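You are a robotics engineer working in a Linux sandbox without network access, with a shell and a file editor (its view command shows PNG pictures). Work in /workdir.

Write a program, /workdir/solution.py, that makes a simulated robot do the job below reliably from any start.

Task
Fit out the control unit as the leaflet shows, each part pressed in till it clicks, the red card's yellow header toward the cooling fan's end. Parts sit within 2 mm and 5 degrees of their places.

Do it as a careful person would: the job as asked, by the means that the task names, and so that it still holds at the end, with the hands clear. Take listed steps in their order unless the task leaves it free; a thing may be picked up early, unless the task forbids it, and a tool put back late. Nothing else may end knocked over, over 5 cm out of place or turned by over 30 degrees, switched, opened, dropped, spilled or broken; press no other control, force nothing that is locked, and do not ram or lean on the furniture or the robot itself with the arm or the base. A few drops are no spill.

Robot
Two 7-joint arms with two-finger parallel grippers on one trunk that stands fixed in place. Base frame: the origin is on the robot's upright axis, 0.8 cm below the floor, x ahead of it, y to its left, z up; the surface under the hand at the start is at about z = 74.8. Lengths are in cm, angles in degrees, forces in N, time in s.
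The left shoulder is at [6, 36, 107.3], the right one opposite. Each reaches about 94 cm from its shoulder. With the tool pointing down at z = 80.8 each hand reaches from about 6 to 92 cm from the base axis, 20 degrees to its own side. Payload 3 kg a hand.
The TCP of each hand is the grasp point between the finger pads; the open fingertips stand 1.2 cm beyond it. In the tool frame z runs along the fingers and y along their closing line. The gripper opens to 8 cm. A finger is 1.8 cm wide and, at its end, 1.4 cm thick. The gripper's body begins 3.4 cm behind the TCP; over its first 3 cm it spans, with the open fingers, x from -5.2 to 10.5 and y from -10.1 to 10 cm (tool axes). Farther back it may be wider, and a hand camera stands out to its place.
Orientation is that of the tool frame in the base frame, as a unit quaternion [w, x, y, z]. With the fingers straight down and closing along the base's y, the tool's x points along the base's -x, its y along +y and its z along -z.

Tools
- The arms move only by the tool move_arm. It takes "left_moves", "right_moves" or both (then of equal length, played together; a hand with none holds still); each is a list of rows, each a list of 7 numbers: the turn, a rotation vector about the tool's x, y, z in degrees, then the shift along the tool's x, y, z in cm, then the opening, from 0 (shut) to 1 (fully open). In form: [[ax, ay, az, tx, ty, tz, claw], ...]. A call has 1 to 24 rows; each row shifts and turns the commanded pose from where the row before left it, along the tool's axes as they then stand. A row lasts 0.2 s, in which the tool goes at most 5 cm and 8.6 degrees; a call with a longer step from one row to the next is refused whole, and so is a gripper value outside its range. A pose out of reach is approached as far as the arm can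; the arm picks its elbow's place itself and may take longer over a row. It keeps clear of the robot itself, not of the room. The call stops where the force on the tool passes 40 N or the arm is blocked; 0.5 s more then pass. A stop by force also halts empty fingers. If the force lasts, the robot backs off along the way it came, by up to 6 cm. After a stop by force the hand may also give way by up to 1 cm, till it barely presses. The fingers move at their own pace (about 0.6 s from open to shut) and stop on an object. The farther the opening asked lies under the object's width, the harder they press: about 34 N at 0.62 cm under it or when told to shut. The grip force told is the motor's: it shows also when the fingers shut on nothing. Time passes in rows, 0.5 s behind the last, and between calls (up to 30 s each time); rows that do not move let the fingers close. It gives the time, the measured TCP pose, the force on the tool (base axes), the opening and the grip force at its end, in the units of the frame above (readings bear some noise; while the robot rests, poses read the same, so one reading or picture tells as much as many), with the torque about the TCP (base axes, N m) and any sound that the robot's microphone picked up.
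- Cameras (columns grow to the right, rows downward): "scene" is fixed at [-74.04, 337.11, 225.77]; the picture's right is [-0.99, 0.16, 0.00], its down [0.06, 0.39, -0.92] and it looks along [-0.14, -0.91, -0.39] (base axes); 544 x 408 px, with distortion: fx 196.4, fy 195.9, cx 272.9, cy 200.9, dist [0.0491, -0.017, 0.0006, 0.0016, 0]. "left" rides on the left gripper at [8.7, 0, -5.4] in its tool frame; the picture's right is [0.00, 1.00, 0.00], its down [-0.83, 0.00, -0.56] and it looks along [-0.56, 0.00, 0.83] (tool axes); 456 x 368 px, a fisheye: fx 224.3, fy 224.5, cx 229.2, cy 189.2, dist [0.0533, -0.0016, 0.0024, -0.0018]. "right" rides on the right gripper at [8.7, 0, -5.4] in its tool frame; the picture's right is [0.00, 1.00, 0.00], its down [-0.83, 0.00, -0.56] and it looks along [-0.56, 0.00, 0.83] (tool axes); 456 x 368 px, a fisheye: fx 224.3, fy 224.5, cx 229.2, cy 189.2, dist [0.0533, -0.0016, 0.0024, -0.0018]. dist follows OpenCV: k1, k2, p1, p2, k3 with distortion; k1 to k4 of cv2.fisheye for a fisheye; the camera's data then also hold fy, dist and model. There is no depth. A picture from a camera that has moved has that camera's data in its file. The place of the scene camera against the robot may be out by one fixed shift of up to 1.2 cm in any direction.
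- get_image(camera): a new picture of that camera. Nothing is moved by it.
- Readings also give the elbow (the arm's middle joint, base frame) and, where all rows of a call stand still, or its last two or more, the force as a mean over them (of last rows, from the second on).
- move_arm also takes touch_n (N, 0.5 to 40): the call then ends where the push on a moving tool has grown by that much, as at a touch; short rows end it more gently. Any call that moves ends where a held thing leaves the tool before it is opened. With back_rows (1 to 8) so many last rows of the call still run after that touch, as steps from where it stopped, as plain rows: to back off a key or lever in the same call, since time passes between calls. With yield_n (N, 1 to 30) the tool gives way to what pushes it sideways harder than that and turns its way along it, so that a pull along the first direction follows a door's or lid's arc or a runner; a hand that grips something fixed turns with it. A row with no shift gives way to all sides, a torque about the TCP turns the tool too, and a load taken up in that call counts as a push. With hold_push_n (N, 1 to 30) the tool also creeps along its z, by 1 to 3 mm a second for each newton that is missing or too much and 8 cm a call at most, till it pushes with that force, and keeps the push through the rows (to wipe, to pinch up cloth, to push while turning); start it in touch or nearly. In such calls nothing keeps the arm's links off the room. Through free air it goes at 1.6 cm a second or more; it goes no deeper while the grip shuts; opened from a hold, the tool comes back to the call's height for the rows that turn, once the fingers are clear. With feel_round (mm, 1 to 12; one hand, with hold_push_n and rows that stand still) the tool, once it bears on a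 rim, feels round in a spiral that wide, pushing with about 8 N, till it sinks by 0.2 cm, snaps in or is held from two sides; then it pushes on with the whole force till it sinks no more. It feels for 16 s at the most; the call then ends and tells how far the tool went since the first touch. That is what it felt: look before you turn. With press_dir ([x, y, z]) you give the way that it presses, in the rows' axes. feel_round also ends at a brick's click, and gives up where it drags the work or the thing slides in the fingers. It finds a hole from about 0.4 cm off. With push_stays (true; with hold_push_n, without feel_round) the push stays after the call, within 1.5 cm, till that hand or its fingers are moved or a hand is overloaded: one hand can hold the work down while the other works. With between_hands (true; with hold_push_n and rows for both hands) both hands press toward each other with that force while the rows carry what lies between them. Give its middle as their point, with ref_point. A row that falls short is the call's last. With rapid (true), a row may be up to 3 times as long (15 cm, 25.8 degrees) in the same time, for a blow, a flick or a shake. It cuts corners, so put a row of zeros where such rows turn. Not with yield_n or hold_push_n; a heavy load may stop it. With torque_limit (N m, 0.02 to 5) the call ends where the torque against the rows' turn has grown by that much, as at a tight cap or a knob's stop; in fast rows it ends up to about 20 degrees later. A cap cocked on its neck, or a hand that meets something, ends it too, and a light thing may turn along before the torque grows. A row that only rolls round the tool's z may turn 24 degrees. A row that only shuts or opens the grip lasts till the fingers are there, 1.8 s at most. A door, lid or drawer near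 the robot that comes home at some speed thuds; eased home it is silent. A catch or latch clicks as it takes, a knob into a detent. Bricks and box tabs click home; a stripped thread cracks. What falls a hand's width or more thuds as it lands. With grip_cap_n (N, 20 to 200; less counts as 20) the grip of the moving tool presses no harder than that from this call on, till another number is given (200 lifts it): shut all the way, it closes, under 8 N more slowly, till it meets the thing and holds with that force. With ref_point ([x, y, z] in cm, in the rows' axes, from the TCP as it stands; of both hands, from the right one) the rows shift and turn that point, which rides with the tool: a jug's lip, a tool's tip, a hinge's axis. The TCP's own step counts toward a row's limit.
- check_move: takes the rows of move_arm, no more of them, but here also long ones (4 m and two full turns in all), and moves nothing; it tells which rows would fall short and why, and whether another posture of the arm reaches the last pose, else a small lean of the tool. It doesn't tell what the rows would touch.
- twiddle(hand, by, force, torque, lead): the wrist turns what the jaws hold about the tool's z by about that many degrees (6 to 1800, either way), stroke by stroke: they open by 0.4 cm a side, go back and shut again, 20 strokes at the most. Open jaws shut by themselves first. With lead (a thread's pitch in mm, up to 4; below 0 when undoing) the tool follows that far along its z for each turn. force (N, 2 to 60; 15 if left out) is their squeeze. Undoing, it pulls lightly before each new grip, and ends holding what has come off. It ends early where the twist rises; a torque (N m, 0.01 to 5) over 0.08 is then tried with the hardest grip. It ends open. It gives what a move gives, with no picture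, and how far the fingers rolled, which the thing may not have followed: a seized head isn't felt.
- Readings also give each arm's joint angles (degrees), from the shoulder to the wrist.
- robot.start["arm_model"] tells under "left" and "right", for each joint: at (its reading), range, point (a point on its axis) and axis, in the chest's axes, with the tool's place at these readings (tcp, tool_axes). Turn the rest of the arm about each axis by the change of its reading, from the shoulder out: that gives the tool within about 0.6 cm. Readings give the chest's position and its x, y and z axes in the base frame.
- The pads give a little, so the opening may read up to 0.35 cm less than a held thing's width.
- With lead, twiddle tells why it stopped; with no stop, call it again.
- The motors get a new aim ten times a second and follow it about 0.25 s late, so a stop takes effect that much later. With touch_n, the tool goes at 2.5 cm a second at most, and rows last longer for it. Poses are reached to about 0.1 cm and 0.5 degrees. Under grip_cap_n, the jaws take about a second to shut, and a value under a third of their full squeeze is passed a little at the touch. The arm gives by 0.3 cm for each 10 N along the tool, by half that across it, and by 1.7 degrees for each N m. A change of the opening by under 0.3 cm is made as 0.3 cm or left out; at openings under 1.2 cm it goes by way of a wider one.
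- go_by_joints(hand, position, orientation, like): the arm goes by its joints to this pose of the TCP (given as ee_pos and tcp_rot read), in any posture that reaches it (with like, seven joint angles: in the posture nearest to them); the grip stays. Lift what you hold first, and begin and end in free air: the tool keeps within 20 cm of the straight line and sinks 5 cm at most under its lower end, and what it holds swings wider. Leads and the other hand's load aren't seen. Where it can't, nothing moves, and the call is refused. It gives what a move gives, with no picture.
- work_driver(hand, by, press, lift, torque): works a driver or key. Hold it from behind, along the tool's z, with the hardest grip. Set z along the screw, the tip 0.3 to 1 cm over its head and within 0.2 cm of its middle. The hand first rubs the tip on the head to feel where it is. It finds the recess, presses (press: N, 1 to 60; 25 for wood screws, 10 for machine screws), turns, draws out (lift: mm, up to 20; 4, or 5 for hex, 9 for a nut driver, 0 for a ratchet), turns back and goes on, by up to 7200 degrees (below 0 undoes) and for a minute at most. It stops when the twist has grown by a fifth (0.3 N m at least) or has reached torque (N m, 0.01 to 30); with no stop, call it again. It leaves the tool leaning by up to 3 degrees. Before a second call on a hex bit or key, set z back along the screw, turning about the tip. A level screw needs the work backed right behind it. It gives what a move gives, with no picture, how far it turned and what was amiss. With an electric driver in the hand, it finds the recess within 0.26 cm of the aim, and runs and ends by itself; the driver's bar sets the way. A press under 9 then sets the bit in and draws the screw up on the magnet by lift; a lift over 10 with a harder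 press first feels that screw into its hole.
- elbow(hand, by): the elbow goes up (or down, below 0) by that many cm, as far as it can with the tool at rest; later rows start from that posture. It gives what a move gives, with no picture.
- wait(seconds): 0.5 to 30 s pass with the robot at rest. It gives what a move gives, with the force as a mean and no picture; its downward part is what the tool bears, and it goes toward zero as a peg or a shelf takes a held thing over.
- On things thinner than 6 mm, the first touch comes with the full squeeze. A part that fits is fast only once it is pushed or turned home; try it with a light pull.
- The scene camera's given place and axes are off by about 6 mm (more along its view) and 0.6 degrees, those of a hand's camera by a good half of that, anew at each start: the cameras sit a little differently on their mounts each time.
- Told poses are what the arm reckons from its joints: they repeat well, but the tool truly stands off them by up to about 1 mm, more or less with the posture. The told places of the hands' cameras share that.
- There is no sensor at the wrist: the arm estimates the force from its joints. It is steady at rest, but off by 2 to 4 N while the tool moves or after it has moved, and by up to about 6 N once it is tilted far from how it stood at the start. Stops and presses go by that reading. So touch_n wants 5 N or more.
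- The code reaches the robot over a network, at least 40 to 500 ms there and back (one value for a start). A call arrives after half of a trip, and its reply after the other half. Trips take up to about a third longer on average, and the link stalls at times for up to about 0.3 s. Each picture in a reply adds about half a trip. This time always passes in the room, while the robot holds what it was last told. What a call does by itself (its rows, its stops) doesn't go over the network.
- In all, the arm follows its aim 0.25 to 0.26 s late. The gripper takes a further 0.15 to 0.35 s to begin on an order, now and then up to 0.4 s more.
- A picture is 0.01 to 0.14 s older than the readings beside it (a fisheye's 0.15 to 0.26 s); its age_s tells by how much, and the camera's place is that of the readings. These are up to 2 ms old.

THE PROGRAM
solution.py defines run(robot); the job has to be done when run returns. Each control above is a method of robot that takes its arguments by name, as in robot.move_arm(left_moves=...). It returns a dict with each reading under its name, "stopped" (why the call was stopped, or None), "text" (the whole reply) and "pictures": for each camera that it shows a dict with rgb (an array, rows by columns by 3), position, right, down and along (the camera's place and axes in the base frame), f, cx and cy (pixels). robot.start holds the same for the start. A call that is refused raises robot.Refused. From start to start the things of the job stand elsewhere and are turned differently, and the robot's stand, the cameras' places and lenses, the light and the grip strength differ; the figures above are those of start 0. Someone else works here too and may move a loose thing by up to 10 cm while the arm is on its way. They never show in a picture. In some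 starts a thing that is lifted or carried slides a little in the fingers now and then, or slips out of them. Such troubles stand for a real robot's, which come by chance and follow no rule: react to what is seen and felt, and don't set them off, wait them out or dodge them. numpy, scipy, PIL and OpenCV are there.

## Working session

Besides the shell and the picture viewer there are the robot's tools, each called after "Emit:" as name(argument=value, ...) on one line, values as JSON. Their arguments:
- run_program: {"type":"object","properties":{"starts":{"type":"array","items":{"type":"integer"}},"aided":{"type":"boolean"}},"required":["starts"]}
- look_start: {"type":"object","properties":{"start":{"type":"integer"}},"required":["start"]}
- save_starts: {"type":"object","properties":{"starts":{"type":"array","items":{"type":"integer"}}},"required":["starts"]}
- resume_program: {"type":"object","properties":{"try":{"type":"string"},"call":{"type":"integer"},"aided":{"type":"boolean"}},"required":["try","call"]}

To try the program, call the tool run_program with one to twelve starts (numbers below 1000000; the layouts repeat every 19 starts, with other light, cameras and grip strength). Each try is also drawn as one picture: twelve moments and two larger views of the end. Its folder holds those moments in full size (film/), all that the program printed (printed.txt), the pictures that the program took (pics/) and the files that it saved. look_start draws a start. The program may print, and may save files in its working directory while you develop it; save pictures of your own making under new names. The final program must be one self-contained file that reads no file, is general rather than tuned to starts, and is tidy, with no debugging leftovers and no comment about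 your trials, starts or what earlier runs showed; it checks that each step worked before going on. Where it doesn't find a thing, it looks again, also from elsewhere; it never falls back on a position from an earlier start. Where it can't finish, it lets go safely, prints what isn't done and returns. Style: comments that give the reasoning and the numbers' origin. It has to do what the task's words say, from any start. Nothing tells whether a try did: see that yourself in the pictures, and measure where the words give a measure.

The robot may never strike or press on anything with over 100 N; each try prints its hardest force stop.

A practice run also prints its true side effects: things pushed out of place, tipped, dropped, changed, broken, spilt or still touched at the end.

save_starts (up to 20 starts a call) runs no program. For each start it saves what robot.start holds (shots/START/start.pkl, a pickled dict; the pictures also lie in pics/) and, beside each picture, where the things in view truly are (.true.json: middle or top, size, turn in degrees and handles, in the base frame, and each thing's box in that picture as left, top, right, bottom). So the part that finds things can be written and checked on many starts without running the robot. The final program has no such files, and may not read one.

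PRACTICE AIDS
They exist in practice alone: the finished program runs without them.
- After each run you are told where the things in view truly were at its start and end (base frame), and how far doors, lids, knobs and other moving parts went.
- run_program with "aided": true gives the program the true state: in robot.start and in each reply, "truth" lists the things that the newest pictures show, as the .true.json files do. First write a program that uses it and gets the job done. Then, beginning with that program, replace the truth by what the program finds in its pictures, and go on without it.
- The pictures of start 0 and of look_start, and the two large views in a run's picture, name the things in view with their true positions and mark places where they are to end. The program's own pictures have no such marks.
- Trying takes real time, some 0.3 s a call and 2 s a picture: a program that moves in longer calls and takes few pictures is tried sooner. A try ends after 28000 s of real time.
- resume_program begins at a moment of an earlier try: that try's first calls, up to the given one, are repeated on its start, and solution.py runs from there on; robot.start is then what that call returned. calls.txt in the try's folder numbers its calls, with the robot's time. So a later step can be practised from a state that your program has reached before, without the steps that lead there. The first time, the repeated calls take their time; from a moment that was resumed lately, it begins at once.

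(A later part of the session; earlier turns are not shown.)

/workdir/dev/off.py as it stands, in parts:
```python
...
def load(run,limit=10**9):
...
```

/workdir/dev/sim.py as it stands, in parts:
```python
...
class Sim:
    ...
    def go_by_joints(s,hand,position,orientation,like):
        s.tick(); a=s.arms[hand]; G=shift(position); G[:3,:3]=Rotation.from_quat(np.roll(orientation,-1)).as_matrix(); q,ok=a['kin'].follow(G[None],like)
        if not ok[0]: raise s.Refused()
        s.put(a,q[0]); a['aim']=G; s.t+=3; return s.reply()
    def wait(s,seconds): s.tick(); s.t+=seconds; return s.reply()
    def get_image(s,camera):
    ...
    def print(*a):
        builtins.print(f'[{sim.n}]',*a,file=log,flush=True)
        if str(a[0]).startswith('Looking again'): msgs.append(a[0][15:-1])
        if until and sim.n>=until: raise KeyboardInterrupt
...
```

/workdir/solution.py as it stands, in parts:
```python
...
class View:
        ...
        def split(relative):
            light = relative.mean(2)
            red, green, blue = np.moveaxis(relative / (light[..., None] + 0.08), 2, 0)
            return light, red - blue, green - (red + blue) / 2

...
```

```bash
cd /workdir && for d in runs/046_start*/; do echo "== $d"; tail -n 45 $d/printed.txt | cut -c1-160; done | head -300
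```

```text
== runs/046_start254/
The orange relay is in.
The blue relay is in.
The orange relay is in.
The encoder module is in.
Looking for it: the cooling fan slipped out of the fingers.
The cooling fan is in.
The yellow fuse is in.
The red fuse is in.
Looking for it: the blue fuse slipped out of the fingers.
The blue fuse is in.
Looking for it: the board pillar slipped out of the fingers.
The board pillar is in.
The board pillar is in.
The board pillar is in.
The board pillar is in.
The logic card is in.
The 3-way terminal block is in.
Looking for it: the 5-way terminal block slipped out of the fingers.
The 5-way terminal block is in.
The 2-way terminal block is in.
The 4-way terminal block is in.
All parts are fitted.
== runs/046_start255/
The orange relay is in.
The blue relay is in.
The orange relay is in.
The encoder module is in.
The cooling fan is in.
The yellow fuse is in.
The red fuse is in.
The blue fuse is in.
The board pillar is in.
The board pillar is in.
The board pillar is in.
The board pillar is in.
The logic card is in.
The 3-way terminal block is in.
The 5-way terminal block is in.
The 2-way terminal block is in.
The 4-way terminal block is in.
All parts are fitted.
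== runs/046_start256/
The orange relay is in.
The blue relay is in.
The orange relay is in.
The encoder module is in.
The cooling fan is in.
The yellow fuse is in.
The red fuse is in.
Looking again: the fingers missed the blue fuse.
The blue fuse is in.
The board pillar is in.
The board pillar is in.
The board pillar is in.
The board pillar is in.
The logic card is in.
The 3-way terminal block is in.
The 5-way terminal block is in.
The 2-way terminal block is in.
The 4-way terminal block is in.
All parts are fitted.
== runs/046_start257/
The orange relay is in.
The blue relay is in.
The orange relay is in.
The encoder module is in.
The cooling fan is in.
The yellow fuse is in.
Looking for it: the red fuse slipped out of the fingers.
The red fuse is in.
The blue fuse is in.
The board pillar is in.
The board pillar is in.
The board pillar is in.
The board pillar is in.
The logic card is in.
The 3-way terminal block is in.
The 5-way terminal block is in.
Looking for it: the 2-way terminal block slipped out of the fingers.
The 2-way terminal block is in.
The 4-way terminal block is in.
All parts are fitted.
== runs/046_start258/
Looking for it: the orange relay slipped out of the fingers.
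Looking for it: the orange relay slipped out of the fingers.
The orange relay is in.
Looking for it: the blue relay slipped out of the fingers.
The blue relay is in.
The orange relay is in.
The encoder module is in.
The cooling fan is in.
The yellow fuse is in.
The red fuse is in.
The blue fuse is in.
Looking for it: the board pillar slipped out of the fingers.
The board pillar is in.
The board pillar is in.
The board pillar is in.
Looking for it: the board pillar slipped out of the fingers.
The board pillar is in.
The logic card is in.
The 3-way terminal block is in.
The 5-way terminal block is in.
The 2-way terminal block is in.
The 4-way terminal block is in.
All parts are fitted.
== runs/046_start259/
The orange relay is in.
The blue relay is in.
The orange relay is in.
The encoder module is in.
The cooling fan is in.
The yellow fuse is in.
The red fuse is in.
The blue fuse is in.
The board pillar is in.
The board pillar is in.
The board pillar is in.
The board pillar is in.
The logic card is in.
The 3-way terminal block is in.
The 5-way terminal block is in.
The 2-way terminal block is in.
The 4-way terminal block is in.
All parts are fitted.
== runs/046_start260/
The orange relay is in.
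The blue relay is in.
The orange relay is in.
Looking again: the fingers missed the encoder module.
The encoder module is in.
The cooling fan is in.
The yellow fuse is in.
The red fuse is in.
Looking again: the right hand fell short.
The blue fuse is in.
The board pillar is in.
The board pillar is in.
The board pillar is in.
The board pillar is in.
The logic card is in.
The 3-way terminal block is in.
The 5-way terminal block is in.
The 2-way terminal block is in.
The 4-way terminal block is in.
All parts are fitted.
== runs/046_start261/
Looking for it: the orange relay slipped out of the fingers.
The orange relay is in.
The blue relay is in.
Looking for it: the orange relay slipped out of the fingers.
Looking for it: the orange relay slipped out of the fingers.
The orange relay is in.
The encoder module is in.
The cooling fan is in.
Looking for it: the yellow fuse slipped out of the fingers.
The yellow fuse is in.
The red fuse is in.
The blue fuse is in.
The board pillar is in.
The board pillar is in.
The board pillar is in.
Looking for it: the board pillar slipped out of the fingers.
The board pillar is in.
The logic card is in.
The 3-way terminal block is in.
The 5-way terminal block is in.
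Looking for it: the 2-way terminal block slipped out of the fingers.
Looking for it: the 2-way terminal block slipped out of the fingers.
The 2-way terminal block is in.
The 4-way terminal block is in.
All parts are fitted.
== runs/046_start262/
The orange relay is in.
The blue relay is in.
The orange relay is in.
The encoder module is in.
The cooling fan is in.
The yellow fuse is in.
Looking again: the fingers missed the red fuse.
The red fuse is in.
The blue fuse is in.
The board pillar is in.
The board pillar is in.
The board pillar is in.
The board pillar is in.
The logic card is in.
The 3-way terminal block is in.
The 5-way terminal block is in.
The 2-way terminal block is in.
The 4-way terminal block is in.
All parts are fitted.
== runs/046_start263/
The orange relay is in.
Looking again: the fingers missed the board pillar.
The blue relay is in.
The orange relay is in.
The encoder module is in.
The cooling fan is in.
The yellow fuse is in.
The red fuse is in.
The blue fuse is in.
The board pillar is in.
The board pillar is in.
The board pillar is in.
The board pillar is in.
The logic card is in.
The 3-way terminal block is in.
The 5-way terminal block is in.
The 2-way terminal block is in.
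The 4-way terminal block is in.
All parts are fitted.
== runs/046_start264/
The orange relay is in.
The blue relay is in.
Looking again: the fingers missed the orange relay.
The orange relay is in.
The encoder module is in.
The cooling fan is in.
The yellow fuse is in.
The red fuse is in.
The blue fuse is in.
The board pillar is in.
The board pillar is in.
The board pillar is in.
The board pillar is in.
The logic card is in.
The 3-way terminal block is in.
The 5-way terminal block is in.
The 2-way terminal block is in.
The 4-way terminal block is in.
All parts are fitted.
== runs/046_start265/
Looking again: the fingers missed the yellow fuse.
The orange relay is in.
The blue relay is in.
The orange relay is in.
The encoder module is in.
The cooling fan is in.
The yellow fuse is in.
The red fuse is in.
The blue fuse is in.
The board pillar is in.
The board pillar is in.
The board pillar is in.
The board pillar is in.
The logic card is in.
The 3-way terminal block is in.
The 5-way terminal block is in.
The 2-way terminal block is in.
The 4-way terminal block is in.
All parts are fitted.
```

View /workdir/runs/046_start261/film.png

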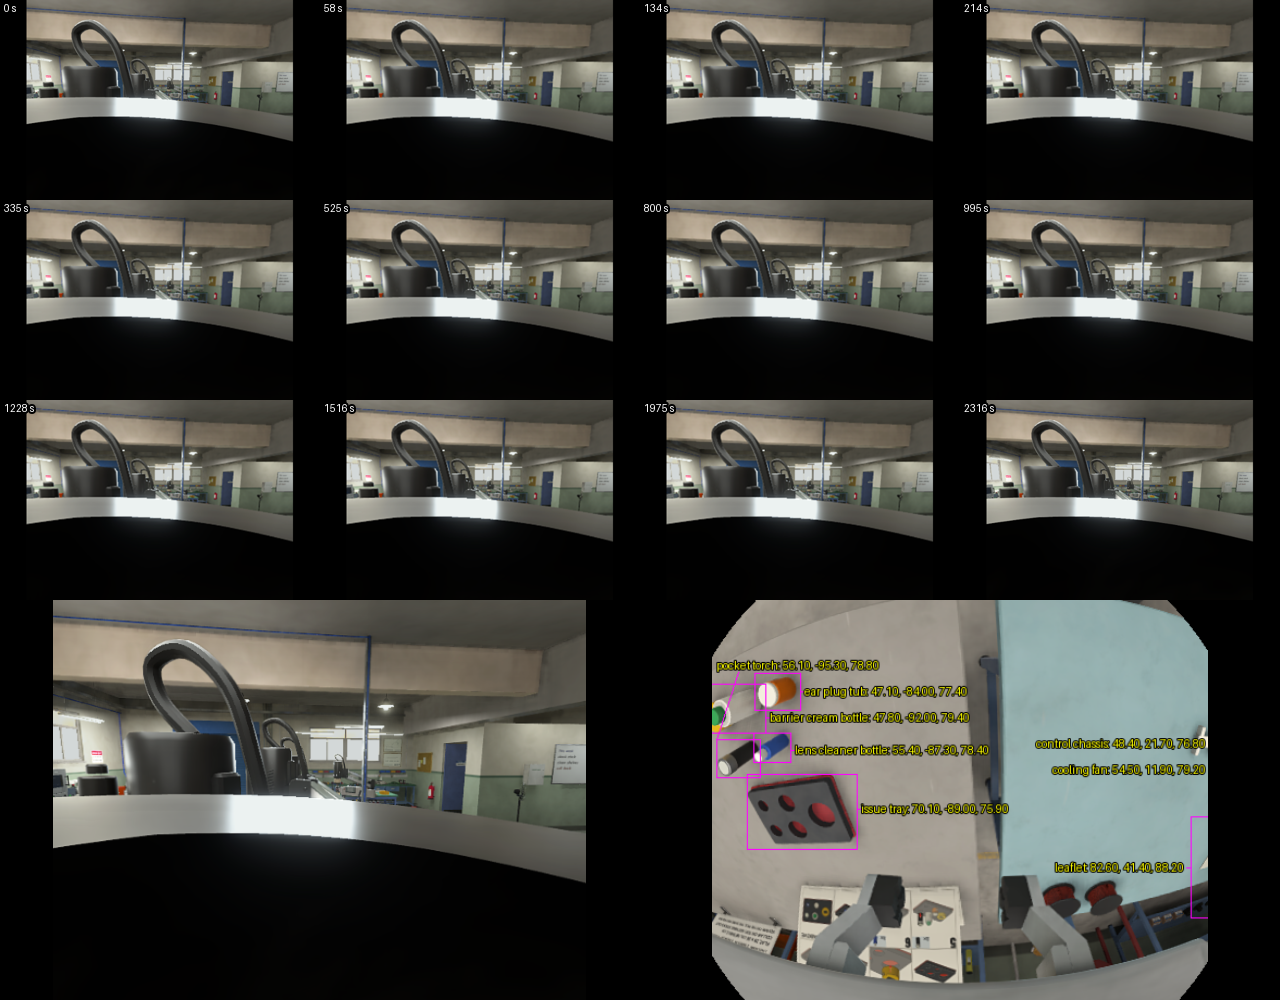

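```bash
cd /workdir && for d in runs/046_start*/; do echo "== $d $(md5sum < $d/solution.py)"; ls $d/pics | sort -n | tail -4 | tr '\n' ' '; echo; tail -n 2 $d/calls.txt | cut -c1-220; done; ls runs | tail -20; head -c 1500 runs/046_start254/calls.txt; grep -ci click runs/046_start*/calls.txt
```

```text
== runs/046_start254/ 201518f0986d4dbb818112264186209e  -
956_left.json 956_left.png 973_right.json 973_right.png 
915 1945.6 s move_arm
916 1949.2 s move_arm
== runs/046_start255/ 201518f0986d4dbb818112264186209e  -
732_left.json 732_left.png 749_right.json 749_right.png 
694 1809.7 s move_arm
695 1811.0 s move_arm
== runs/046_start256/ 201518f0986d4dbb818112264186209e  -
799_left.json 799_left.png 813_right.json 813_right.png 
757 1672.9 s move_arm
758 1678.3 s move_arm
== runs/046_start257/ 201518f0986d4dbb818112264186209e  -
928_right.json 928_right.png 944_left.json 944_left.png 
885 2097.8 s move_arm
886 2098.7 s move_arm
== runs/046_start258/ 201518f0986d4dbb818112264186209e  -
991_left.json 991_left.png 1004_right.json 1004_right.png 
943 2276.2 s move_arm
944 2277.8 s move_arm
== runs/046_start259/ 201518f0986d4dbb818112264186209e  -
728_left.json 728_left.png 745_right.json 745_right.png 
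689 1654.3 s move_arm
690 1655.8 s move_arm
== runs/046_start260/ 201518f0986d4dbb818112264186209e  -
862_left.json 862_left.png 879_right.json 879_right.png 
820 1890.6 s move_arm
821 1894.6 s move_arm
== runs/046_start261/ 201518f0986d4dbb818112264186209e  -
1050_left.json 1050_left.png 1063_right.json 1063_right.png 
1000 2314.8 s move_arm
1001 2315.8 s move_arm
== runs/046_start262/ 201518f0986d4dbb818112264186209e  -
795_left.json 795_left.png 812_right.json 812_right.png 
757 1936.0 s move_arm
758 1937.6 s move_arm
== runs/046_start263/ 201518f0986d4dbb818112264186209e  -
798_left.json 798_left.png 815_right.json 815_right.png 
760 1632.5 s move_arm
761 1633.3 s move_arm
== runs/046_start264/ 201518f0986d4dbb818112264186209e  -
824_left.json 824_left.png 843_right.json 843_right.png 
791 1885.9 s go_by_joints
792 1886.9 s move_arm
== runs/046_start265/ 201518f0986d4dbb818112264186209e  -
825_left.json 825_left.png 840_right.json 840_right.png 
781 1845.0 s move_arm
782 1848.4 s move_arm
045_start246
045_start247
045_start248
045_start249
045_start250
045_start251
045_start252
045_start253
046_start254
046_start255
046_start256
046_start257
046_start258
046_start259
046_start260
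046_start261
046_start262
046_start263
046_start264
046_start265
1 2.1 s move_arm
2 4.1 s move_arm
3 5.4 s wait
4 5.5 s get_image
5 6.8 s wait
6 6.9 s get_image
7 8.7 s move_arm
8 10.0 s wait
9 10.0 s get_image
10 11.4 s wait
11 11.4 s get_image
12 13.7 s move_arm
13 15.0 s wait
14 15.1 s get_image
15 16.4 s wait
16 16.4 s get_image
17 18.3 s move_arm
18 19.5 s wait
19 19.6 s get_image
20 20.9 s wait
21 21.0 s get_image
22 35.5 s move_arm
23 39.8 s move_arm
24 41.1 s wait
25 41.1 s get_image
26 45.0 s move_arm
27 46.3 s wait
28 46.4 s get_image
29 50.0 s move_arm
30 51.3 s wait
31 51.4 s get_image
32 54.8 s move_arm
33 56.1 s wait
34 56.1 s get_image
35 60.0 s move_arm
36 61.3 s wait
37 61.4 s get_image
38 65.0 s move_arm
39 66.3 s wait
40 66.4 s get_image
41 72.0 s move_arm
42 73.7 s move_arm
43 79.1 s move_arm
44 79.9 s move_arm
45 81.2 s wait
46 81.2 s get_image
47 84.5 s move_arm
48 85.8 s wait
49 85.8 s get_image
50 89.1 s move_arm
51 90.4 s wait
52 90.4 s get_image
53 93.9 s move_arm
54 95.2 s wait
55 95.2 s get_image
56 99.1 s move_arm
57 100.4 s wait
58 100.5 s get_image
59 103.9 s move_arm
60 105.2 s wait
61 105.3 s get_image
62 122.3 s move_arm
63 124.9 s move_arm
64 126.2 s wait
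65 126.3 s get_image
66 130.3 s move_arm
67 131.6 s wait
68 131.6 s get_image
69 147.8 s move_arm
70 149.1 s wait
71 149.2 s get_image
72 150.0 s move_arm
73 154.2 s move_arm
74 155.4 s move_arm
75 156.7 s move_arm
76 158.0 s wait
77 158.1 s get_image
78 164.8 s move_arm
79 166.5 s move_arm
80 169.7 s move_arm
81 174.9 s move_arm
82 176.1 s move_arm
83 1runs/046_start254/calls.txt:0
runs/046_start255/calls.txt:0
runs/046_start256/calls.txt:0
runs/046_start257/calls.txt:0
runs/046_start258/calls.txt:0
runs/046_start259/calls.txt:0
runs/046_start260/calls.txt:0
runs/046_start261/calls.txt:0
runs/046_start262/calls.txt:0
runs/046_start263/calls.txt:0
runs/046_start264/calls.txt:0
runs/046_start265/calls.txt:0
```

```bash
cd /workdir && python3 - <<'E'
import glob,re,os
from PIL import Image, ImageDraw
for name,k in (("last",-1),("prev",-2)):
    M=Image.new("RGB",(456*4,368*3))
    for i,d in enumerate(sorted(glob.glob("runs/046_start*"))):
        ps=sorted(glob.glob(d+"/pics/*.png"),key=lambda p:int(os.path.basename(p).split("_")[0]))
        im=Image.open(ps[k]).convert("RGB"); ImageDraw.Draw(im).text((4,4),d[-3:]+" "+os.path.basename(ps[k]),fill="yellow")
        M.paste(im,(456*(i%4),368*(i//4)))
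    M.save(f"/tmp/end046_{name}.png")
E
grep -n "def run" -A60 solution.py | tail -90; ls dev
```

```text
2398:def run(robot):
2399-    job, missing = Job(robot), []
2400-    for seat in SEATS:
2401-        # One lost part need not hold up the rest, but the card needs all its pillars.
2402-        hopeless = sum(kind is not CARD for kind in missing) > 1 or (seat.kind is CARD and PILLAR in missing)
2403-        if not hopeless and job.fill(seat):
2404-            print(f"The {seat.kind.name} is in.")
2405-        else:
2406-            missing.append(seat.kind)
2407-    job.finish()
2408-    print("Not fitted: " + ", ".join(kind.name for kind in missing) if missing else "All parts are fitted.")
ba0.pkl
ba0.py
ba1.py
base.py
build.sh
cal.py
calls.py
drop.py
drop2.py
drops.py
e1.py
e10.py
e100.py
e101.py
e11.py
e110.py
e111.py
e12.py
e13.py
e2.py
e3.py
e90.py
e91.py
e92.py
e93.py
e94.py
e95.py
e96.py
e97.py
e98.py
e99.py
ed.py
edge.py
faces.pkl
flip.py
ins.py
kin.py
layouts.pkl
lg.sh
lint.py
mont.py
mot.py
off.py
pics.py
raw.sh
rec.py
res.sh
resume.py
show.py
sim.py
simmap.py
simpics.py
simtouch.py
simwhy.py
state.py
surveys
sv.py
t.py
t100.py
t101.py
t102.py
t110.py
t111.py
t112.py
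t113.py
t114.py
t115.py
t116.py
t117.py
t118.py
t119.py
t120.py
t121.py
t122.py
t123.py
t20.py
t21.py
t22.py
t23.py
t24.py
t25.py
t26.py
t27.py
t30.py
t31.py
t32.py
t33.py
t34.py
t35.py
t36.py
t37.py
t38.py
t39.py
t40.py
t41.py
t42.py
t43.py
t44.py
t45.py
t46.py
t47.py
t48.py
t49.py
t50.py
t51.py
t52.py
t53.py
t54.py
t55.py
t56.py
t57.py
t58.py
t59.py
t60.py
t61.py
t62.py
t63.py
t64.py
t65.py
t66.py
t67.py
t68.py
t69.py
t70.py
t71.py
t80.py
t81.py
t82.py
t83.py
t84.py
t85.py
t86.py
t87.py
t88.py
t89.py
t90.py
t91.py
t92.py
t93.py
t94.py
t95.py
t96.py
t97.py
t98.py
t99.py
zoomat.py
zoomkind.py
zoomload.py
```

View /tmp/end046_last.png

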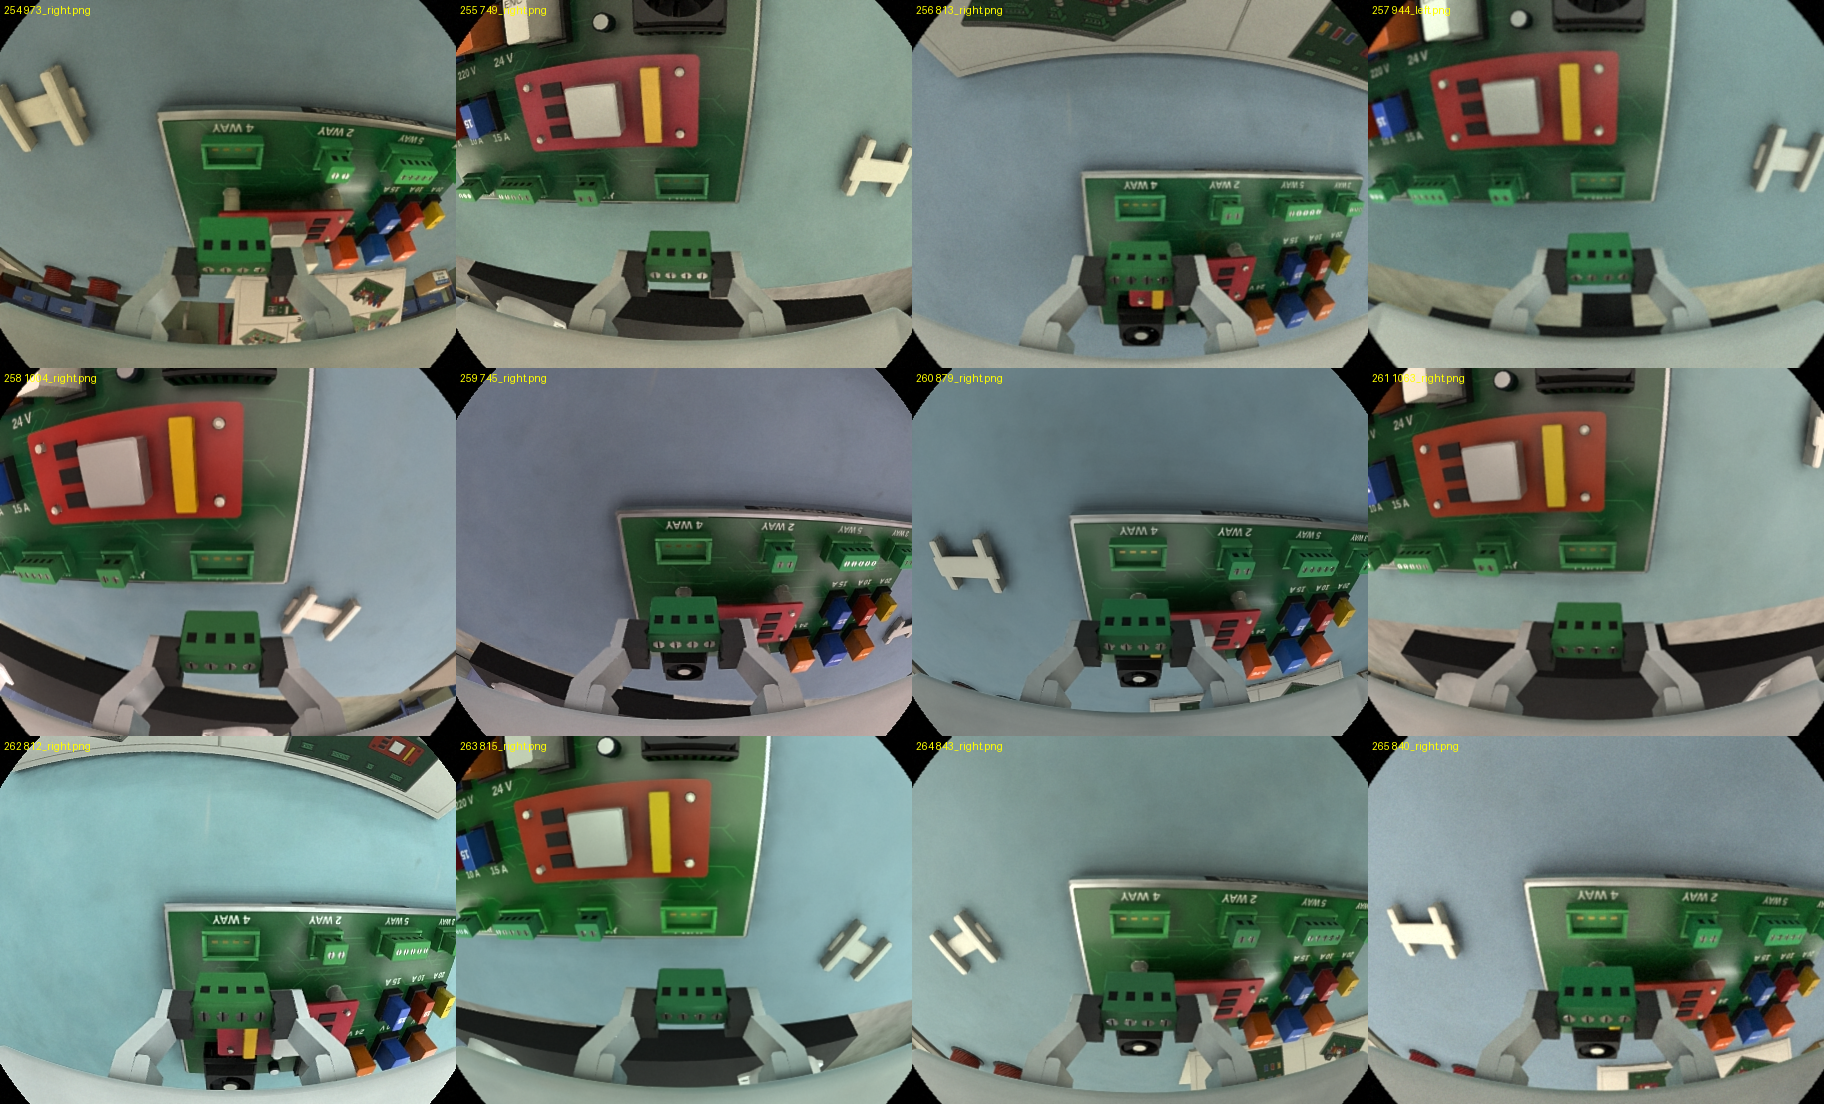

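```bash
cd /workdir && f=$(ls shots/*/pics/*right*.true.json | head -1); echo $f; python3 -c "
import json,sys
d=json.load(open('$f'))
print(type(d), len(d))
for t in (d if isinstance(d,list) else d.items()): print(t)
" | cut -c1-330 | head -30; cat dev/off.py | head -60; cat dev/res.sh; ls runs | grep -v '^0[0-9][0-9]_start[0-9]*$' | head
```

```text
shots/0/pics/000_right.true.json
<class 'dict'> 2
('time_s', 0.0)
('things', [{'name': 'control chassis', 'centre': [64.1, 9.9, 77.0], 'size': [32.2, 20.4, 4.4], 'yaw': 80.0, 'tilt': 0, 'foot_top_z': [74.8, 79.2], 'box': [265, 86, 453, 232]}, {'name': 'plug-in relay', 'centre': [62.1, 43.4, 75.9], 'size': [2.3, 3.0, 3.9], 'yaw': 145.0, 'tilt': 90, 'foot_top_z': [74.8, 77.0], 'box': [471, 157, 
"""offline helpers: load src modules, replay recorded pictures as Views"""
import glob, pickle, sys, time, json, os
for _f in sorted(glob.glob('/workdir/src/*.py')): exec(compile(open(_f).read(),_f,'exec'))
np.set_printoptions(precision=2,suppress=True,linewidth=170)
def records(run):
    for k in ['']+list(range(1,99)):
        if not os.path.exists(f'/workdir/runs/{run}/rec{k}.pkl'): return
        f=open(f'/workdir/runs/{run}/rec{k}.pkl','rb')
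        while True:
            try: x=pickle.load(f)
            except (EOFError,pickle.UnpicklingError): break
            yield x
_View_init=View.__init__
def _vi(self,picture,arm):
    if isinstance(picture['rgb'],bytes): picture=dict(picture,rgb=cv2.imdecode(np.frombuffer(picture['rgb'],np.uint8),1))
    _View_init(self,picture,arm)
View.__init__=_vi
class FakeRobot:
    class Refused(Exception): pass
    def __init__(s,start): s.start=start
def load(run,limit=10**9):
    rs=records(run); start=next(rs)[2]; link=Link(FakeRobot(start)); arms={h:Arm(link,h) for h in('left','right')}; views=[]; truth={}
    for i,(n,k,r) in enumerate(rs):
        if isinstance(r,str): continue
        for t in r.get('truth',[]): truth[(t['name'],tuple(t['centre']))]=t
        if n=='get_image':
            v=View(r['pictures'][k['camera']],arms[k['camera']]); v.index=i+1; views.append(v)
            if len(views)>=limit: break
        elif n!='check_move': link.reply=r
    return link,arms,views,list(truth.values())
def sheet(ims,nc,path='/workdir/view/a.png',sc=1,flip=True):
    ims=[np.clip(i,0,255).astype(np.uint8) for i in ims]
    ims=[np.dstack([i]*3) if i.ndim==2 else i for i in ims]
    ims=[cv2.resize(np.ascontiguousarray(i[::-1,::-1] if flip else i),None,fx=sc,fy=sc,interpolation=cv2.INTER_AREA if sc<1 else cv2.INTER_CUBIC) for i in ims]
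    while len(ims)%nc: ims.append(ims[0]*0)
    cv2.imwrite(path,np.vstack([np.hstack(ims[i:i+nc]) for i in range(0,len(ims),nc)])[...,::-1])
def masks(v):
    out=v.rgb*0+110
    for c,col in(('white',(255,255,255)),('black',(0,0,0)),('warm',(255,120,0)),('blue',(0,0,255)),('green',(0,200,0))): out[v.likeness(c)>.5]=col
    return out
def crop(v,im,p,r=24,sc=4):
    u=v.pixels(np.array(p,float)); return cv2.resize(cv2.getRectSubPix(np.clip(im,0,255).astype(np.uint8),(2*r,2*r),(round(float(u[0]))-.5,round(float(u[1]))-.5)),None,fx=sc,fy=sc,interpolation=cv2.INTER_NEAREST)
#!/bin/bash
cd /workdir; cat src/*.py dev/rec.py dev/resume.py $1 > solution.py; python3 -c "import ast;ast.parse(open('/workdir/solution.py').read())"; wc -l solution.py
```

```bash
cd /workdir && python3 - <<'E'
import json,glob
seen={}
for f in glob.glob('shots/0/pics/*.true.json')+glob.glob('shots/1/pics/*.true.json'):
    for t in json.load(open(f))['things']: seen.setdefault(t['name'],t)
for n,t in seen.items(): print(n, t.get('centre'), t.get('size'), t.get('yaw'), t.get('tilt'), t.get('foot_top_z'), [k for k in t if k not in('name','centre','size','yaw','tilt','foot_top_z','box')])
E
```

```text
control chassis [64.1, 9.9, 77.0] [32.2, 20.4, 4.4] 80.0 0 [74.8, 79.2] []
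plug-in relay [62.1, 43.4, 75.9] [2.3, 3.0, 3.9] 145.0 90 [74.8, 77.0] []
cartridge fuse [58.2, 33.8, 75.4] [1.3, 2.8, 2.8] -115.0 90 [74.8, 76.1] []
three-way terminal block [67.8, 33.1, 75.6] [2.7, 1.6, 2.6] 45.0 90 [74.8, 76.4] []
five-way terminal block [46.3, 42.1, 75.6] [4.3, 1.6, 2.6] -135.0 90 [74.8, 76.4] []
two-way terminal block [69.1, 39.6, 75.6] [1.8, 1.6, 2.6] -149.0 90 [74.8, 76.4] []
four-way terminal block [73.9, 46.5, 75.6] [3.5, 1.6, 2.6] -107.0 90 [74.8, 76.4] []
encoder module [69.0, -32.9, 75.6] [1.6, 4.5, 4.3] 10.0 90 [74.8, 76.4] []
cooling fan [46.2, -20.8, 75.6] [4.3, 4.3, 1.7] 120.0 0 [74.8, 76.5] []
board pillar [48.2, 48.2, 75.4] [1.3, 1.3, 3.3] 45.0 90 [74.8, 76.1] []
```

```bash
cd /workdir && cat > dev/measure_end.py <<'E'
# Practice-only inspection (aided, resumed at a try's last call): looks at the board from high up, touches nothing.
import numpy as np
SEATS = [("relay",x,6.2,.2) for x in (-12,-7.5,-3)]+[("encoder",2,6.2,.2),("cooling fan",10,6,2.0)]\
  +[("fuse",x,0,.2) for x in (-12.5,-9,-5.5)]+[("pillar",x,y,0) for y in (1.5,-1.9) for x in (1,10)]\
  +[("logic card",5.5,-.2,2.4)]+[(n+"-way",x,-6.8,.2) for n,x in (("three",-11),("five",-4),("two",3),("four",10))]
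def run(robot):
    seen = {}
    for hand, p in (("right",[55,-22,112]),("left",[55,38,112]),("right",[55,2,112])):
        try: robot.go_by_joints(hand=hand, position=p, orientation=[0,0,1,0])
        except robot.Refused as e: print("refused", str(e)[:80])
        robot.wait(seconds=1)
        for t in robot.get_image(camera=hand)["truth"]:
            if "centre" in t: seen[(t["name"], *np.round(t["centre"]))] = t
    things = list(seen.values())
    c = next(t for t in things if "chassis" in t["name"])
    s, a = c["size"][0]/30, np.radians(c["yaw"])
    pairs = []
    for name,x,y,z in SEATS:
        want = complex(*c["centre"][:2]) + s*complex(x,y)*np.exp(1j*a)
        cand = [t for t in things if name in t["name"]]
        if not cand: print("NOT SEEN", name); continue
        t = min(cand, key=lambda t: abs(complex(*t["centre"][:2])-want))
        per = 360 if "card" in name else 90 if "fan" in name else 180
        dyaw = 0 if name=="pillar" else (t["yaw"]-c["yaw"]+per/2)%per-per/2
        pairs.append((name, 10*abs(complex(*t["centre"][:2])-want), 10*(t["foot_top_z"][0]-c["foot_top_z"][0]-s*(1.6+z)), dyaw, t["tilt"]))
    print(" ".join(f"{n[:5]}:{d:.1f}/{z:+.1f}" for n,d,z,_,_ in pairs))
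    m = np.abs(np.array([p[1:] for p in pairs])).max(0)
    print(f"{len(pairs)} parts; worst across {m[0]:.1f} mm, height {m[1]:.1f} mm, turn {m[2]:.0f} deg, tilt {m[3]:.0f} deg")
E
cp dev/measure_end.py solution.py; grep -ho '"name": "[^"]*card[^"]*"' shots/*/pics/*.true.json | sort | uniq -c
```

```text
(no output)
```

Emit:
resume_program(try="046_start254", call=916, aided=true)

```text
start 254: the program ran to its end; ended at 1960 s after 9 calls; force stops 0; side effects: none; picture: runs/047_start254/film.png
truly, at the start (base frame, cm): control chassis middle [56.1, -1.8, 75.2], turned -96.0 degrees; plug-in relay middle [53.8, 26.1, 74.2], turned -174.0 degrees; plug-in relay middle [50.8, 42.0, 74.2], turned -39.0 degrees; plug-in relay middle [55.6, 32.5, 74.2], turned 29.0 degrees; cartridge fuse middle [73.6, 20.2, 73.7], turned -118.0 degrees; cartridge fuse middle [72.1, 43.8, 73.7], turned 5.0 degrees; cartridge fuse middle [41.5, 27.0, 73.7], turned 75.0 degrees; three-way terminal block middle [62.8, 38.6, 73.9], turned -153.0 degrees; five-way terminal block middle [39.7, -11.2, 73.9], turned 35.0 degrees; two-way terminal block middle [65.0, 21.0, 73.9], turned 15.0 degrees; four-way terminal block middle [32.7, -9.0, 73.9], turned -96.0 degrees; encoder module middle [64.5, -31.7, 73.9], turned 63.0 degrees; cooling fan middle [71.6, -24.8, 73.9], turned -102.0 degrees; board pillar middle [45.7, 15.7, 73.8], turned 95.0 degrees; board pillar middle [47.9, 20.5, 73.8], turned 170.0 degrees; board pillar middle [53.6, -38.3, 73.8], turned 148.0 degrees
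truly, at the end (base frame, cm): control chassis middle [56.1, -1.8, 75.2], turned -97.0 degrees; plug-in relay middle [63.6, 9.4, 76.8], turned 84.0 degrees; plug-in relay middle [63.1, 4.9, 76.8], turned 83.0 degrees; plug-in relay middle [62.6, 0.4, 76.8], turned 83.0 degrees; cartridge fuse middle [57.5, 10.6, 76.3], turned 83.0 degrees; cartridge fuse middle [57.1, 7.1, 76.2], turned 84.0 degrees; cartridge fuse middle [56.7, 3.6, 76.3], turned -96.0 degrees; three-way terminal block middle [50.6, 9.9, 76.2], turned -97.0 degrees; five-way terminal block middle [49.8, 2.9, 76.2], turned 84.0 degrees; two-way terminal block middle [49.0, -4.1, 76.2], turned -97.0 degrees; four-way terminal block middle [48.2, -11.0, 76.2], turned -96.0 degrees; encoder module middle [62.0, -4.5, 77.0], turned -97.0 degrees; cooling fan middle [60.9, -12.5, 77.6], turned 173.0 degrees; board pillar middle [54.1, -2.6, 76.3], turned -36.0 degrees; board pillar middle [57.5, -3.0, 76.3], turned 178.0 degrees; logic card middle [55.3, -7.3, 78.0], turned -96.0 degrees
relay:1.4/-0.1 relay:0.9/-0.1 relay:0.5/-0.1 encod:0.6/-0.1 cooli:0.5/+0.9 fuse:1.4/-0.1 fuse:1.2/-0.1 fuse:1.1/-0.1 pilla:0.4/+0.9 pilla:0.6/+0.9 pilla:0.4/+0.9 pilla:0.8/+0.9 logic:0.9/+0.9 three:1.1/+0.9 five-:1.2/+0.9 two-w:1.5/+0.9 four-:1.2/+0.9
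17 parts; worst across 1.5 mm, height 0.9 mm, turn 1 deg, tilt 1 deg
```

Emit:
resume_program(try="046_start255", call=695, aided=true)

```text
start 255: the program ran to its end; ended at 1825 s after 9 calls; force stops 0; side effects: none; picture: runs/048_start255/film.png
truly, at the start (base frame, cm): control chassis middle [53.7, 18.0, 76.3], turned -80.0 degrees; plug-in relay middle [45.9, 41.2, 75.4], turned -150.0 degrees; plug-in relay middle [42.4, 47.9, 75.4], turned -44.0 degrees; plug-in relay middle [37.2, 37.3, 75.4], turned -68.0 degrees; cartridge fuse middle [71.3, 48.5, 74.9], turned -32.0 degrees; cartridge fuse middle [53.2, 52.2, 74.9], turned 31.0 degrees; cartridge fuse middle [65.9, 58.1, 74.9], turned -4.0 degrees; three-way terminal block middle [38.9, 15.6, 75.1], turned -47.0 degrees; five-way terminal block middle [33.0, 30.0, 75.1], turned 75.0 degrees; two-way terminal block middle [55.1, 37.9, 75.1], turned 72.0 degrees; four-way terminal block middle [43.9, 55.2, 75.1], turned 57.0 degrees; encoder module middle [62.0, -22.0, 75.1], turned 81.0 degrees; cooling fan middle [69.3, 11.8, 75.1], turned 131.0 degrees; board pillar middle [42.1, -1.9, 74.9], turned 60.0 degrees; board pillar middle [35.4, 1.4, 74.9], turned 2.0 degrees; board pillar middle [46.4, -12.5, 74.9], turned -123.0 degrees
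truly, at the end (base frame, cm): control chassis middle [53.7, 18.0, 76.3], turned -80.0 degrees; plug-in relay middle [57.7, 30.6, 77.9], turned 100.0 degrees; plug-in relay middle [58.4, 26.3, 77.9], turned 100.0 degrees; plug-in relay middle [59.2, 22.0, 77.9], turned -80.0 degrees; cartridge fuse middle [51.6, 30.1, 77.4], turned 100.0 degrees; cartridge fuse middle [52.2, 26.7, 77.4], turned -80.0 degrees; cartridge fuse middle [52.8, 23.3, 77.4], turned 100.0 degrees; three-way terminal block middle [45.2, 27.5, 77.3], turned -80.0 degrees; five-way terminal block middle [46.5, 20.7, 77.3], turned 100.0 degrees; two-way terminal block middle [47.7, 13.9, 77.3], turned -80.0 degrees; four-way terminal block middle [48.9, 7.2, 77.3], turned -80.0 degrees; encoder module middle [60.1, 17.2, 78.1], turned -81.0 degrees; cooling fan middle [61.2, 9.4, 78.7], turned -80.0 degrees; board pillar middle [52.1, 16.7, 77.4], turned 162.0 degrees; logic card middle [54.5, 12.7, 79.1], turned -80.0 degrees; card rest middle [53.3, -11.6, 75.0], turned -82.0 degrees
relay:0.9/+0.3 relay:0.3/+0.3 relay:0.4/+0.3 encod:1.0/+0.3 cooli:0.6/+0.6 fuse:0.3/+0.3 fuse:0.4/+0.3 fuse:0.5/+0.3 pilla:32.8/+0.3 pilla:0.5/+0.3 pilla:0.7/+0.3 pilla:0.3/+0.3 logic:0.8/+0.7 three:0.4/+0.3 five-:0.7/+0.3 two-w:0.8/+0.3 four-:0.9/+0.3
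17 parts; worst across 32.8 mm, height 0.7 mm, turn 1 deg, tilt 2 deg
```

Emit:
resume_program(try="046_start256", call=758, aided=true)

```text
start 256: the program ran to its end; ended at 1690 s after 9 calls; force stops 0; side effects: none; picture: runs/049_start256/film.png
truly, at the start (base frame, cm): control chassis middle [59.7, -4.3, 76.9], turned 81.0 degrees; plug-in relay middle [82.1, 23.4, 76.0], turned 144.0 degrees; plug-in relay middle [73.1, 34.6, 76.0], turned 3.0 degrees; plug-in relay middle [74.9, 14.9, 76.0], turned 167.0 degrees; cartridge fuse middle [41.9, 17.7, 75.6], turned 137.0 degrees; cartridge fuse middle [39.4, 12.7, 75.6], turned -68.0 degrees; cartridge fuse middle [67.0, 18.6, 75.6], turned 32.0 degrees; three-way terminal block middle [47.4, -0.9, 75.7], turned -170.0 degrees; five-way terminal block middle [38.9, -5.6, 75.7], turned -164.0 degrees; two-way terminal block middle [58.4, 30.8, 75.7], turned 78.0 degrees; four-way terminal block middle [61.5, 20.4, 75.7], turned 101.0 degrees; encoder module middle [43.1, -21.8, 75.7], turned -2.0 degrees; cooling fan middle [33.1, -27.5, 75.7], turned -100.0 degrees; board pillar middle [37.4, -16.5, 75.6], turned -3.0 degrees; board pillar middle [48.9, -24.8, 75.6], turned 91.0 degrees; board pillar middle [69.3, -42.1, 75.6], turned -63.0 degrees
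truly, at the end (base frame, cm): control chassis middle [59.5, -4.3, 76.9], turned 81.0 degrees; plug-in relay middle [52.0, -14.5, 78.4], turned -100.0 degrees; plug-in relay middle [52.7, -10.4, 78.4], turned 81.0 degrees; plug-in relay middle [53.3, -6.2, 78.4], turned 81.0 degrees; cartridge fuse middle [57.7, -15.9, 77.9], turned 81.0 degrees; cartridge fuse middle [58.2, -12.7, 77.9], turned -99.0 degrees; cartridge fuse middle [58.7, -9.4, 77.9], turned 81.0 degrees; three-way terminal block middle [64.2, -15.5, 77.8], turned -99.0 degrees; five-way terminal block middle [65.3, -9.0, 77.8], turned -99.0 degrees; two-way terminal block middle [66.3, -2.5, 77.8], turned 81.0 degrees; four-way terminal block middle [67.3, 4.0, 77.8], turned -99.0 degrees; encoder module middle [54.1, -1.5, 78.6], turned 81.0 degrees; cooling fan middle [55.4, 5.8, 79.1], turned -9.0 degrees; board pillar middle [62.8, 4.7, 78.0], turned -39.0 degrees; board pillar middle [59.6, 5.2, 78.0], turned -1.0 degrees; board pillar middle [58.3, -3.2, 78.0], turned -9.0 degrees
NOT SEEN logic card
relay:0.4/+0.1 relay:0.8/+0.1 relay:0.3/+0.1 encod:0.7/+0.1 cooli:0.7/+0.2 fuse:0.4/+0.1 fuse:0.5/+0.1 fuse:0.1/+0.1 pilla:0.7/-0.0 pilla:0.2/-0.0 pilla:0.5/-0.0 pilla:0.7/-0.0 three:0.1/+0.1 five-:0.8/+0.1 two-w:0.5/+0.1 four-:0.2/+0.1
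16 parts; worst across 0.8 mm, height 0.2 mm, turn 1 deg, tilt 2 deg
```

Emit:
resume_program(try="046_start257", call=886, aided=true)

```text
start 257: the program ran to its end; ended at 2111 s after 9 calls; force stops 1, the hardest at 41 N; side effects: none; picture: runs/050_start257/film.png
truly, at the start (base frame, cm): control chassis middle [68.4, 14.2, 75.2], turned -89.0 degrees; plug-in relay middle [86.9, 31.8, 74.2], turned -14.0 degrees; plug-in relay middle [75.9, 33.0, 74.2], turned 88.0 degrees; plug-in relay middle [62.9, 60.4, 74.2], turned 11.0 degrees; cartridge fuse middle [82.7, 9.3, 73.8], turned -94.0 degrees; cartridge fuse middle [72.8, 40.9, 73.8], turned 58.0 degrees; cartridge fuse middle [52.2, 46.7, 73.8], turned -77.0 degrees; three-way terminal block middle [50.0, 17.8, 74.0], turned 5.0 degrees; five-way terminal block middle [48.1, -0.7, 74.0], turned -82.0 degrees; two-way terminal block middle [65.5, 37.4, 74.0], turned 39.0 degrees; four-way terminal block middle [54.9, 18.4, 74.0], turned -160.0 degrees; encoder module middle [89.9, -22.9, 74.0], turned 90.0 degrees; cooling fan middle [77.8, -12.9, 74.0], turned 76.0 degrees; board pillar middle [49.7, 30.0, 73.8], turned -37.0 degrees; board pillar middle [55.0, 12.9, 73.8], turned 116.0 degrees; board pillar middle [47.9, 10.5, 73.8], turned 98.0 degrees
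truly, at the end (base frame, cm): control chassis middle [68.2, 14.1, 75.2], turned -89.0 degrees; plug-in relay middle [74.0, 17.1, 76.7], turned 92.0 degrees; plug-in relay middle [74.0, 21.4, 76.7], turned 91.0 degrees; plug-in relay middle [73.9, 25.8, 76.7], turned 91.0 degrees; cartridge fuse middle [67.9, 26.1, 76.2], turned -89.0 degrees; cartridge fuse middle [68.0, 22.8, 76.2], turned -88.0 degrees; cartridge fuse middle [68.1, 19.4, 76.2], turned 92.0 degrees; three-way terminal block middle [61.5, 24.6, 76.1], turned -89.0 degrees; five-way terminal block middle [61.6, 17.8, 76.1], turned 91.0 degrees; two-way terminal block middle [61.7, 11.1, 76.1], turned -89.0 degrees; four-way terminal block middle [61.8, 4.4, 76.1], turned 91.0 degrees; encoder module middle [74.1, 12.3, 76.9], turned -89.0 degrees; cooling fan middle [74.1, 4.6, 77.5], turned -179.0 degrees; logic card middle [68.1, 8.9, 77.9], turned -89.0 degrees; card rest middle [63.8, -13.9, 73.9], turned -89.0 degrees
relay:0.9/+0.7 relay:0.3/+0.7 relay:1.0/+0.7 encod:0.9/+0.7 cooli:0.3/+0.4 fuse:0.9/+0.7 fuse:0.8/+0.7 fuse:0.2/+0.7 pilla:0.7/+0.6 pilla:0.7/+0.6 pilla:32.1/+0.6 pilla:0.5/+0.6 logic:0.8/+0.6 three:0.6/+0.7 five-:0.3/+0.7 two-w:0.2/+0.7 four-:0.4/+0.7
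17 parts; worst across 32.1 mm, height 0.7 mm, turn 1 deg, tilt 2 deg
```

Emit:
resume_program(try="046_start258", call=944, aided=true)

```text
start 258: the program ran to its end; ended at 2292 s after 9 calls; force stops 0; side effects: none; picture: runs/051_start258/film.png
truly, at the start (base frame, cm): control chassis middle [59.5, -2.6, 75.8], turned -71.0 degrees; plug-in relay middle [62.4, 30.9, 74.7], turned 40.0 degrees; plug-in relay middle [60.2, 46.7, 74.7], turned 129.0 degrees; plug-in relay middle [63.1, 24.3, 74.7], turned 172.0 degrees; cartridge fuse middle [38.9, 1.8, 74.2], turned 136.0 degrees; cartridge fuse middle [40.8, 14.7, 74.2], turned 107.0 degrees; cartridge fuse middle [39.8, 35.8, 74.2], turned 98.0 degrees; three-way terminal block middle [68.7, 30.5, 74.4], turned 81.0 degrees; five-way terminal block middle [37.0, 8.0, 74.4], turned -103.0 degrees; two-way terminal block middle [43.1, 28.9, 74.4], turned 22.0 degrees; four-way terminal block middle [51.1, 27.3, 74.4], turned -29.0 degrees; encoder module middle [53.9, -35.3, 74.4], turned -14.0 degrees; cooling fan middle [38.2, -14.0, 74.5], turned 16.0 degrees; board pillar middle [46.0, 34.0, 74.3], turned -81.0 degrees; board pillar middle [34.7, -4.0, 74.3], turned -35.0 degrees; board pillar middle [41.7, 21.2, 74.3], turned 132.0 degrees
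truly, at the end (base frame, cm): control chassis middle [59.5, -2.6, 75.8], turned -71.0 degrees; plug-in relay middle [64.7, 2.6, 77.5], turned -70.0 degrees; plug-in relay middle [63.2, 7.1, 77.5], turned 110.0 degrees; plug-in relay middle [61.5, 11.7, 77.5], turned 109.0 degrees; cartridge fuse middle [55.2, 10.0, 76.9], turned 109.0 degrees; cartridge fuse middle [56.4, 6.4, 76.9], turned 109.0 degrees; cartridge fuse middle [57.6, 2.9, 76.9], turned 109.0 degrees; three-way terminal block middle [48.8, 6.1, 76.8], turned -71.0 degrees; five-way terminal block middle [51.3, -1.0, 76.8], turned 109.0 degrees; two-way terminal block middle [53.8, -8.0, 76.8], turned -71.0 degrees; four-way terminal block middle [56.2, -15.0, 76.8], turned 109.0 degrees; encoder module middle [66.5, -2.4, 77.7], turned -72.0 degrees; cooling fan middle [69.1, -10.6, 78.3], turned 19.0 degrees; board pillar middle [61.4, -3.1, 77.0], turned 120.0 degrees; board pillar middle [58.0, -4.3, 77.0], turned 167.0 degrees; logic card middle [61.3, -8.2, 78.7], turned -71.0 degrees
relay:1.2/-0.1 relay:0.6/-0.1 relay:0.4/-0.1 encod:1.0/-0.1 cooli:1.1/+0.7 fuse:0.4/-0.1 fuse:0.5/-0.1 fuse:0.3/-0.1 pilla:0.5/-0.0 pilla:1.3/-0.0 pilla:0.7/-0.0 pilla:37.5/-0.0 logic:1.0/+0.5 three:0.6/-0.1 five-:0.7/-0.1 two-w:1.0/-0.1 four-:0.8/-0.1
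17 parts; worst across 37.5 mm, height 0.7 mm, turn 1 deg, tilt 2 deg
```

Emit:
resume_program(try="046_start259", call=690, aided=true)

```text
start 259: the program ran to its end; ended at 1669 s after 9 calls; force stops 0; side effects: none; picture: runs/052_start259/film.png
truly, at the start (base frame, cm): control chassis middle [62.7, 0.3, 76.2], turned 111.0 degrees; plug-in relay middle [63.8, 40.3, 75.2], turned -90.0 degrees; plug-in relay middle [54.9, 20.7, 75.2], turned 155.0 degrees; plug-in relay middle [43.3, 24.6, 75.2], turned -147.0 degrees; cartridge fuse middle [42.9, 29.8, 74.8], turned 169.0 degrees; cartridge fuse middle [84.7, 28.7, 74.8], turned 13.0 degrees; cartridge fuse middle [44.0, 17.0, 74.8], turned 92.0 degrees; three-way terminal block middle [58.0, 31.8, 75.0], turned 25.0 degrees; five-way terminal block middle [42.9, -8.2, 75.0], turned 153.0 degrees; two-way terminal block middle [54.0, 30.1, 75.0], turned 0.0 degrees; four-way terminal block middle [68.9, 23.6, 75.0], turned 16.0 degrees; encoder module middle [71.2, -19.7, 75.0], turned -95.0 degrees; cooling fan middle [47.6, -35.6, 75.0], turned -77.0 degrees; board pillar middle [39.8, -28.2, 74.8], turned 5.0 degrees; board pillar middle [42.0, 5.7, 74.8], turned -120.0 degrees; board pillar middle [49.0, -24.3, 74.8], turned -91.0 degrees
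truly, at the end (base frame, cm): control chassis middle [62.6, 0.2, 76.2], turned 111.0 degrees; plug-in relay middle [61.0, -12.9, 77.8], turned 111.0 degrees; plug-in relay middle [59.5, -8.8, 77.7], turned 110.0 degrees; plug-in relay middle [57.9, -4.7, 77.8], turned -69.0 degrees; cartridge fuse middle [66.9, -11.2, 77.3], turned -69.0 degrees; cartridge fuse middle [65.7, -8.0, 77.3], turned 111.0 degrees; cartridge fuse middle [64.4, -4.8, 77.3], turned 111.0 degrees; three-way terminal block middle [72.6, -7.5, 77.2], turned 111.0 degrees; five-way terminal block middle [70.2, -1.1, 77.2], turned 111.0 degrees; two-way terminal block middle [67.7, 5.3, 77.2], turned 111.0 degrees; four-way terminal block middle [65.3, 11.6, 77.2], turned 111.0 degrees; encoder module middle [56.2, -0.2, 78.0], turned -70.0 degrees; cooling fan middle [53.7, 7.2, 78.5], turned 21.0 degrees; board pillar middle [57.8, 8.8, 77.3], turned 22.0 degrees; board pillar middle [60.9, 10.0, 77.3], turned -10.0 degrees; logic card middle [60.9, 5.3, 78.9], turned 111.0 degrees
NOT SEEN logic card
relay:1.5/+0.4 relay:0.7/+0.4 relay:1.0/+0.4 encod:0.7/+0.4 cooli:0.7/-0.2 fuse:0.8/+0.4 fuse:0.5/+0.4 fuse:1.3/+0.4 pilla:0.2/+0.4 pilla:0.7/+0.4 pilla:0.8/+0.4 pilla:0.7/+0.4 three:0.7/+0.4 five-:0.3/+0.4 two-w:0.5/+0.4 four-:1.0/+0.4
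16 parts; worst across 1.5 mm, height 0.4 mm, turn 1 deg, tilt 3 deg
```

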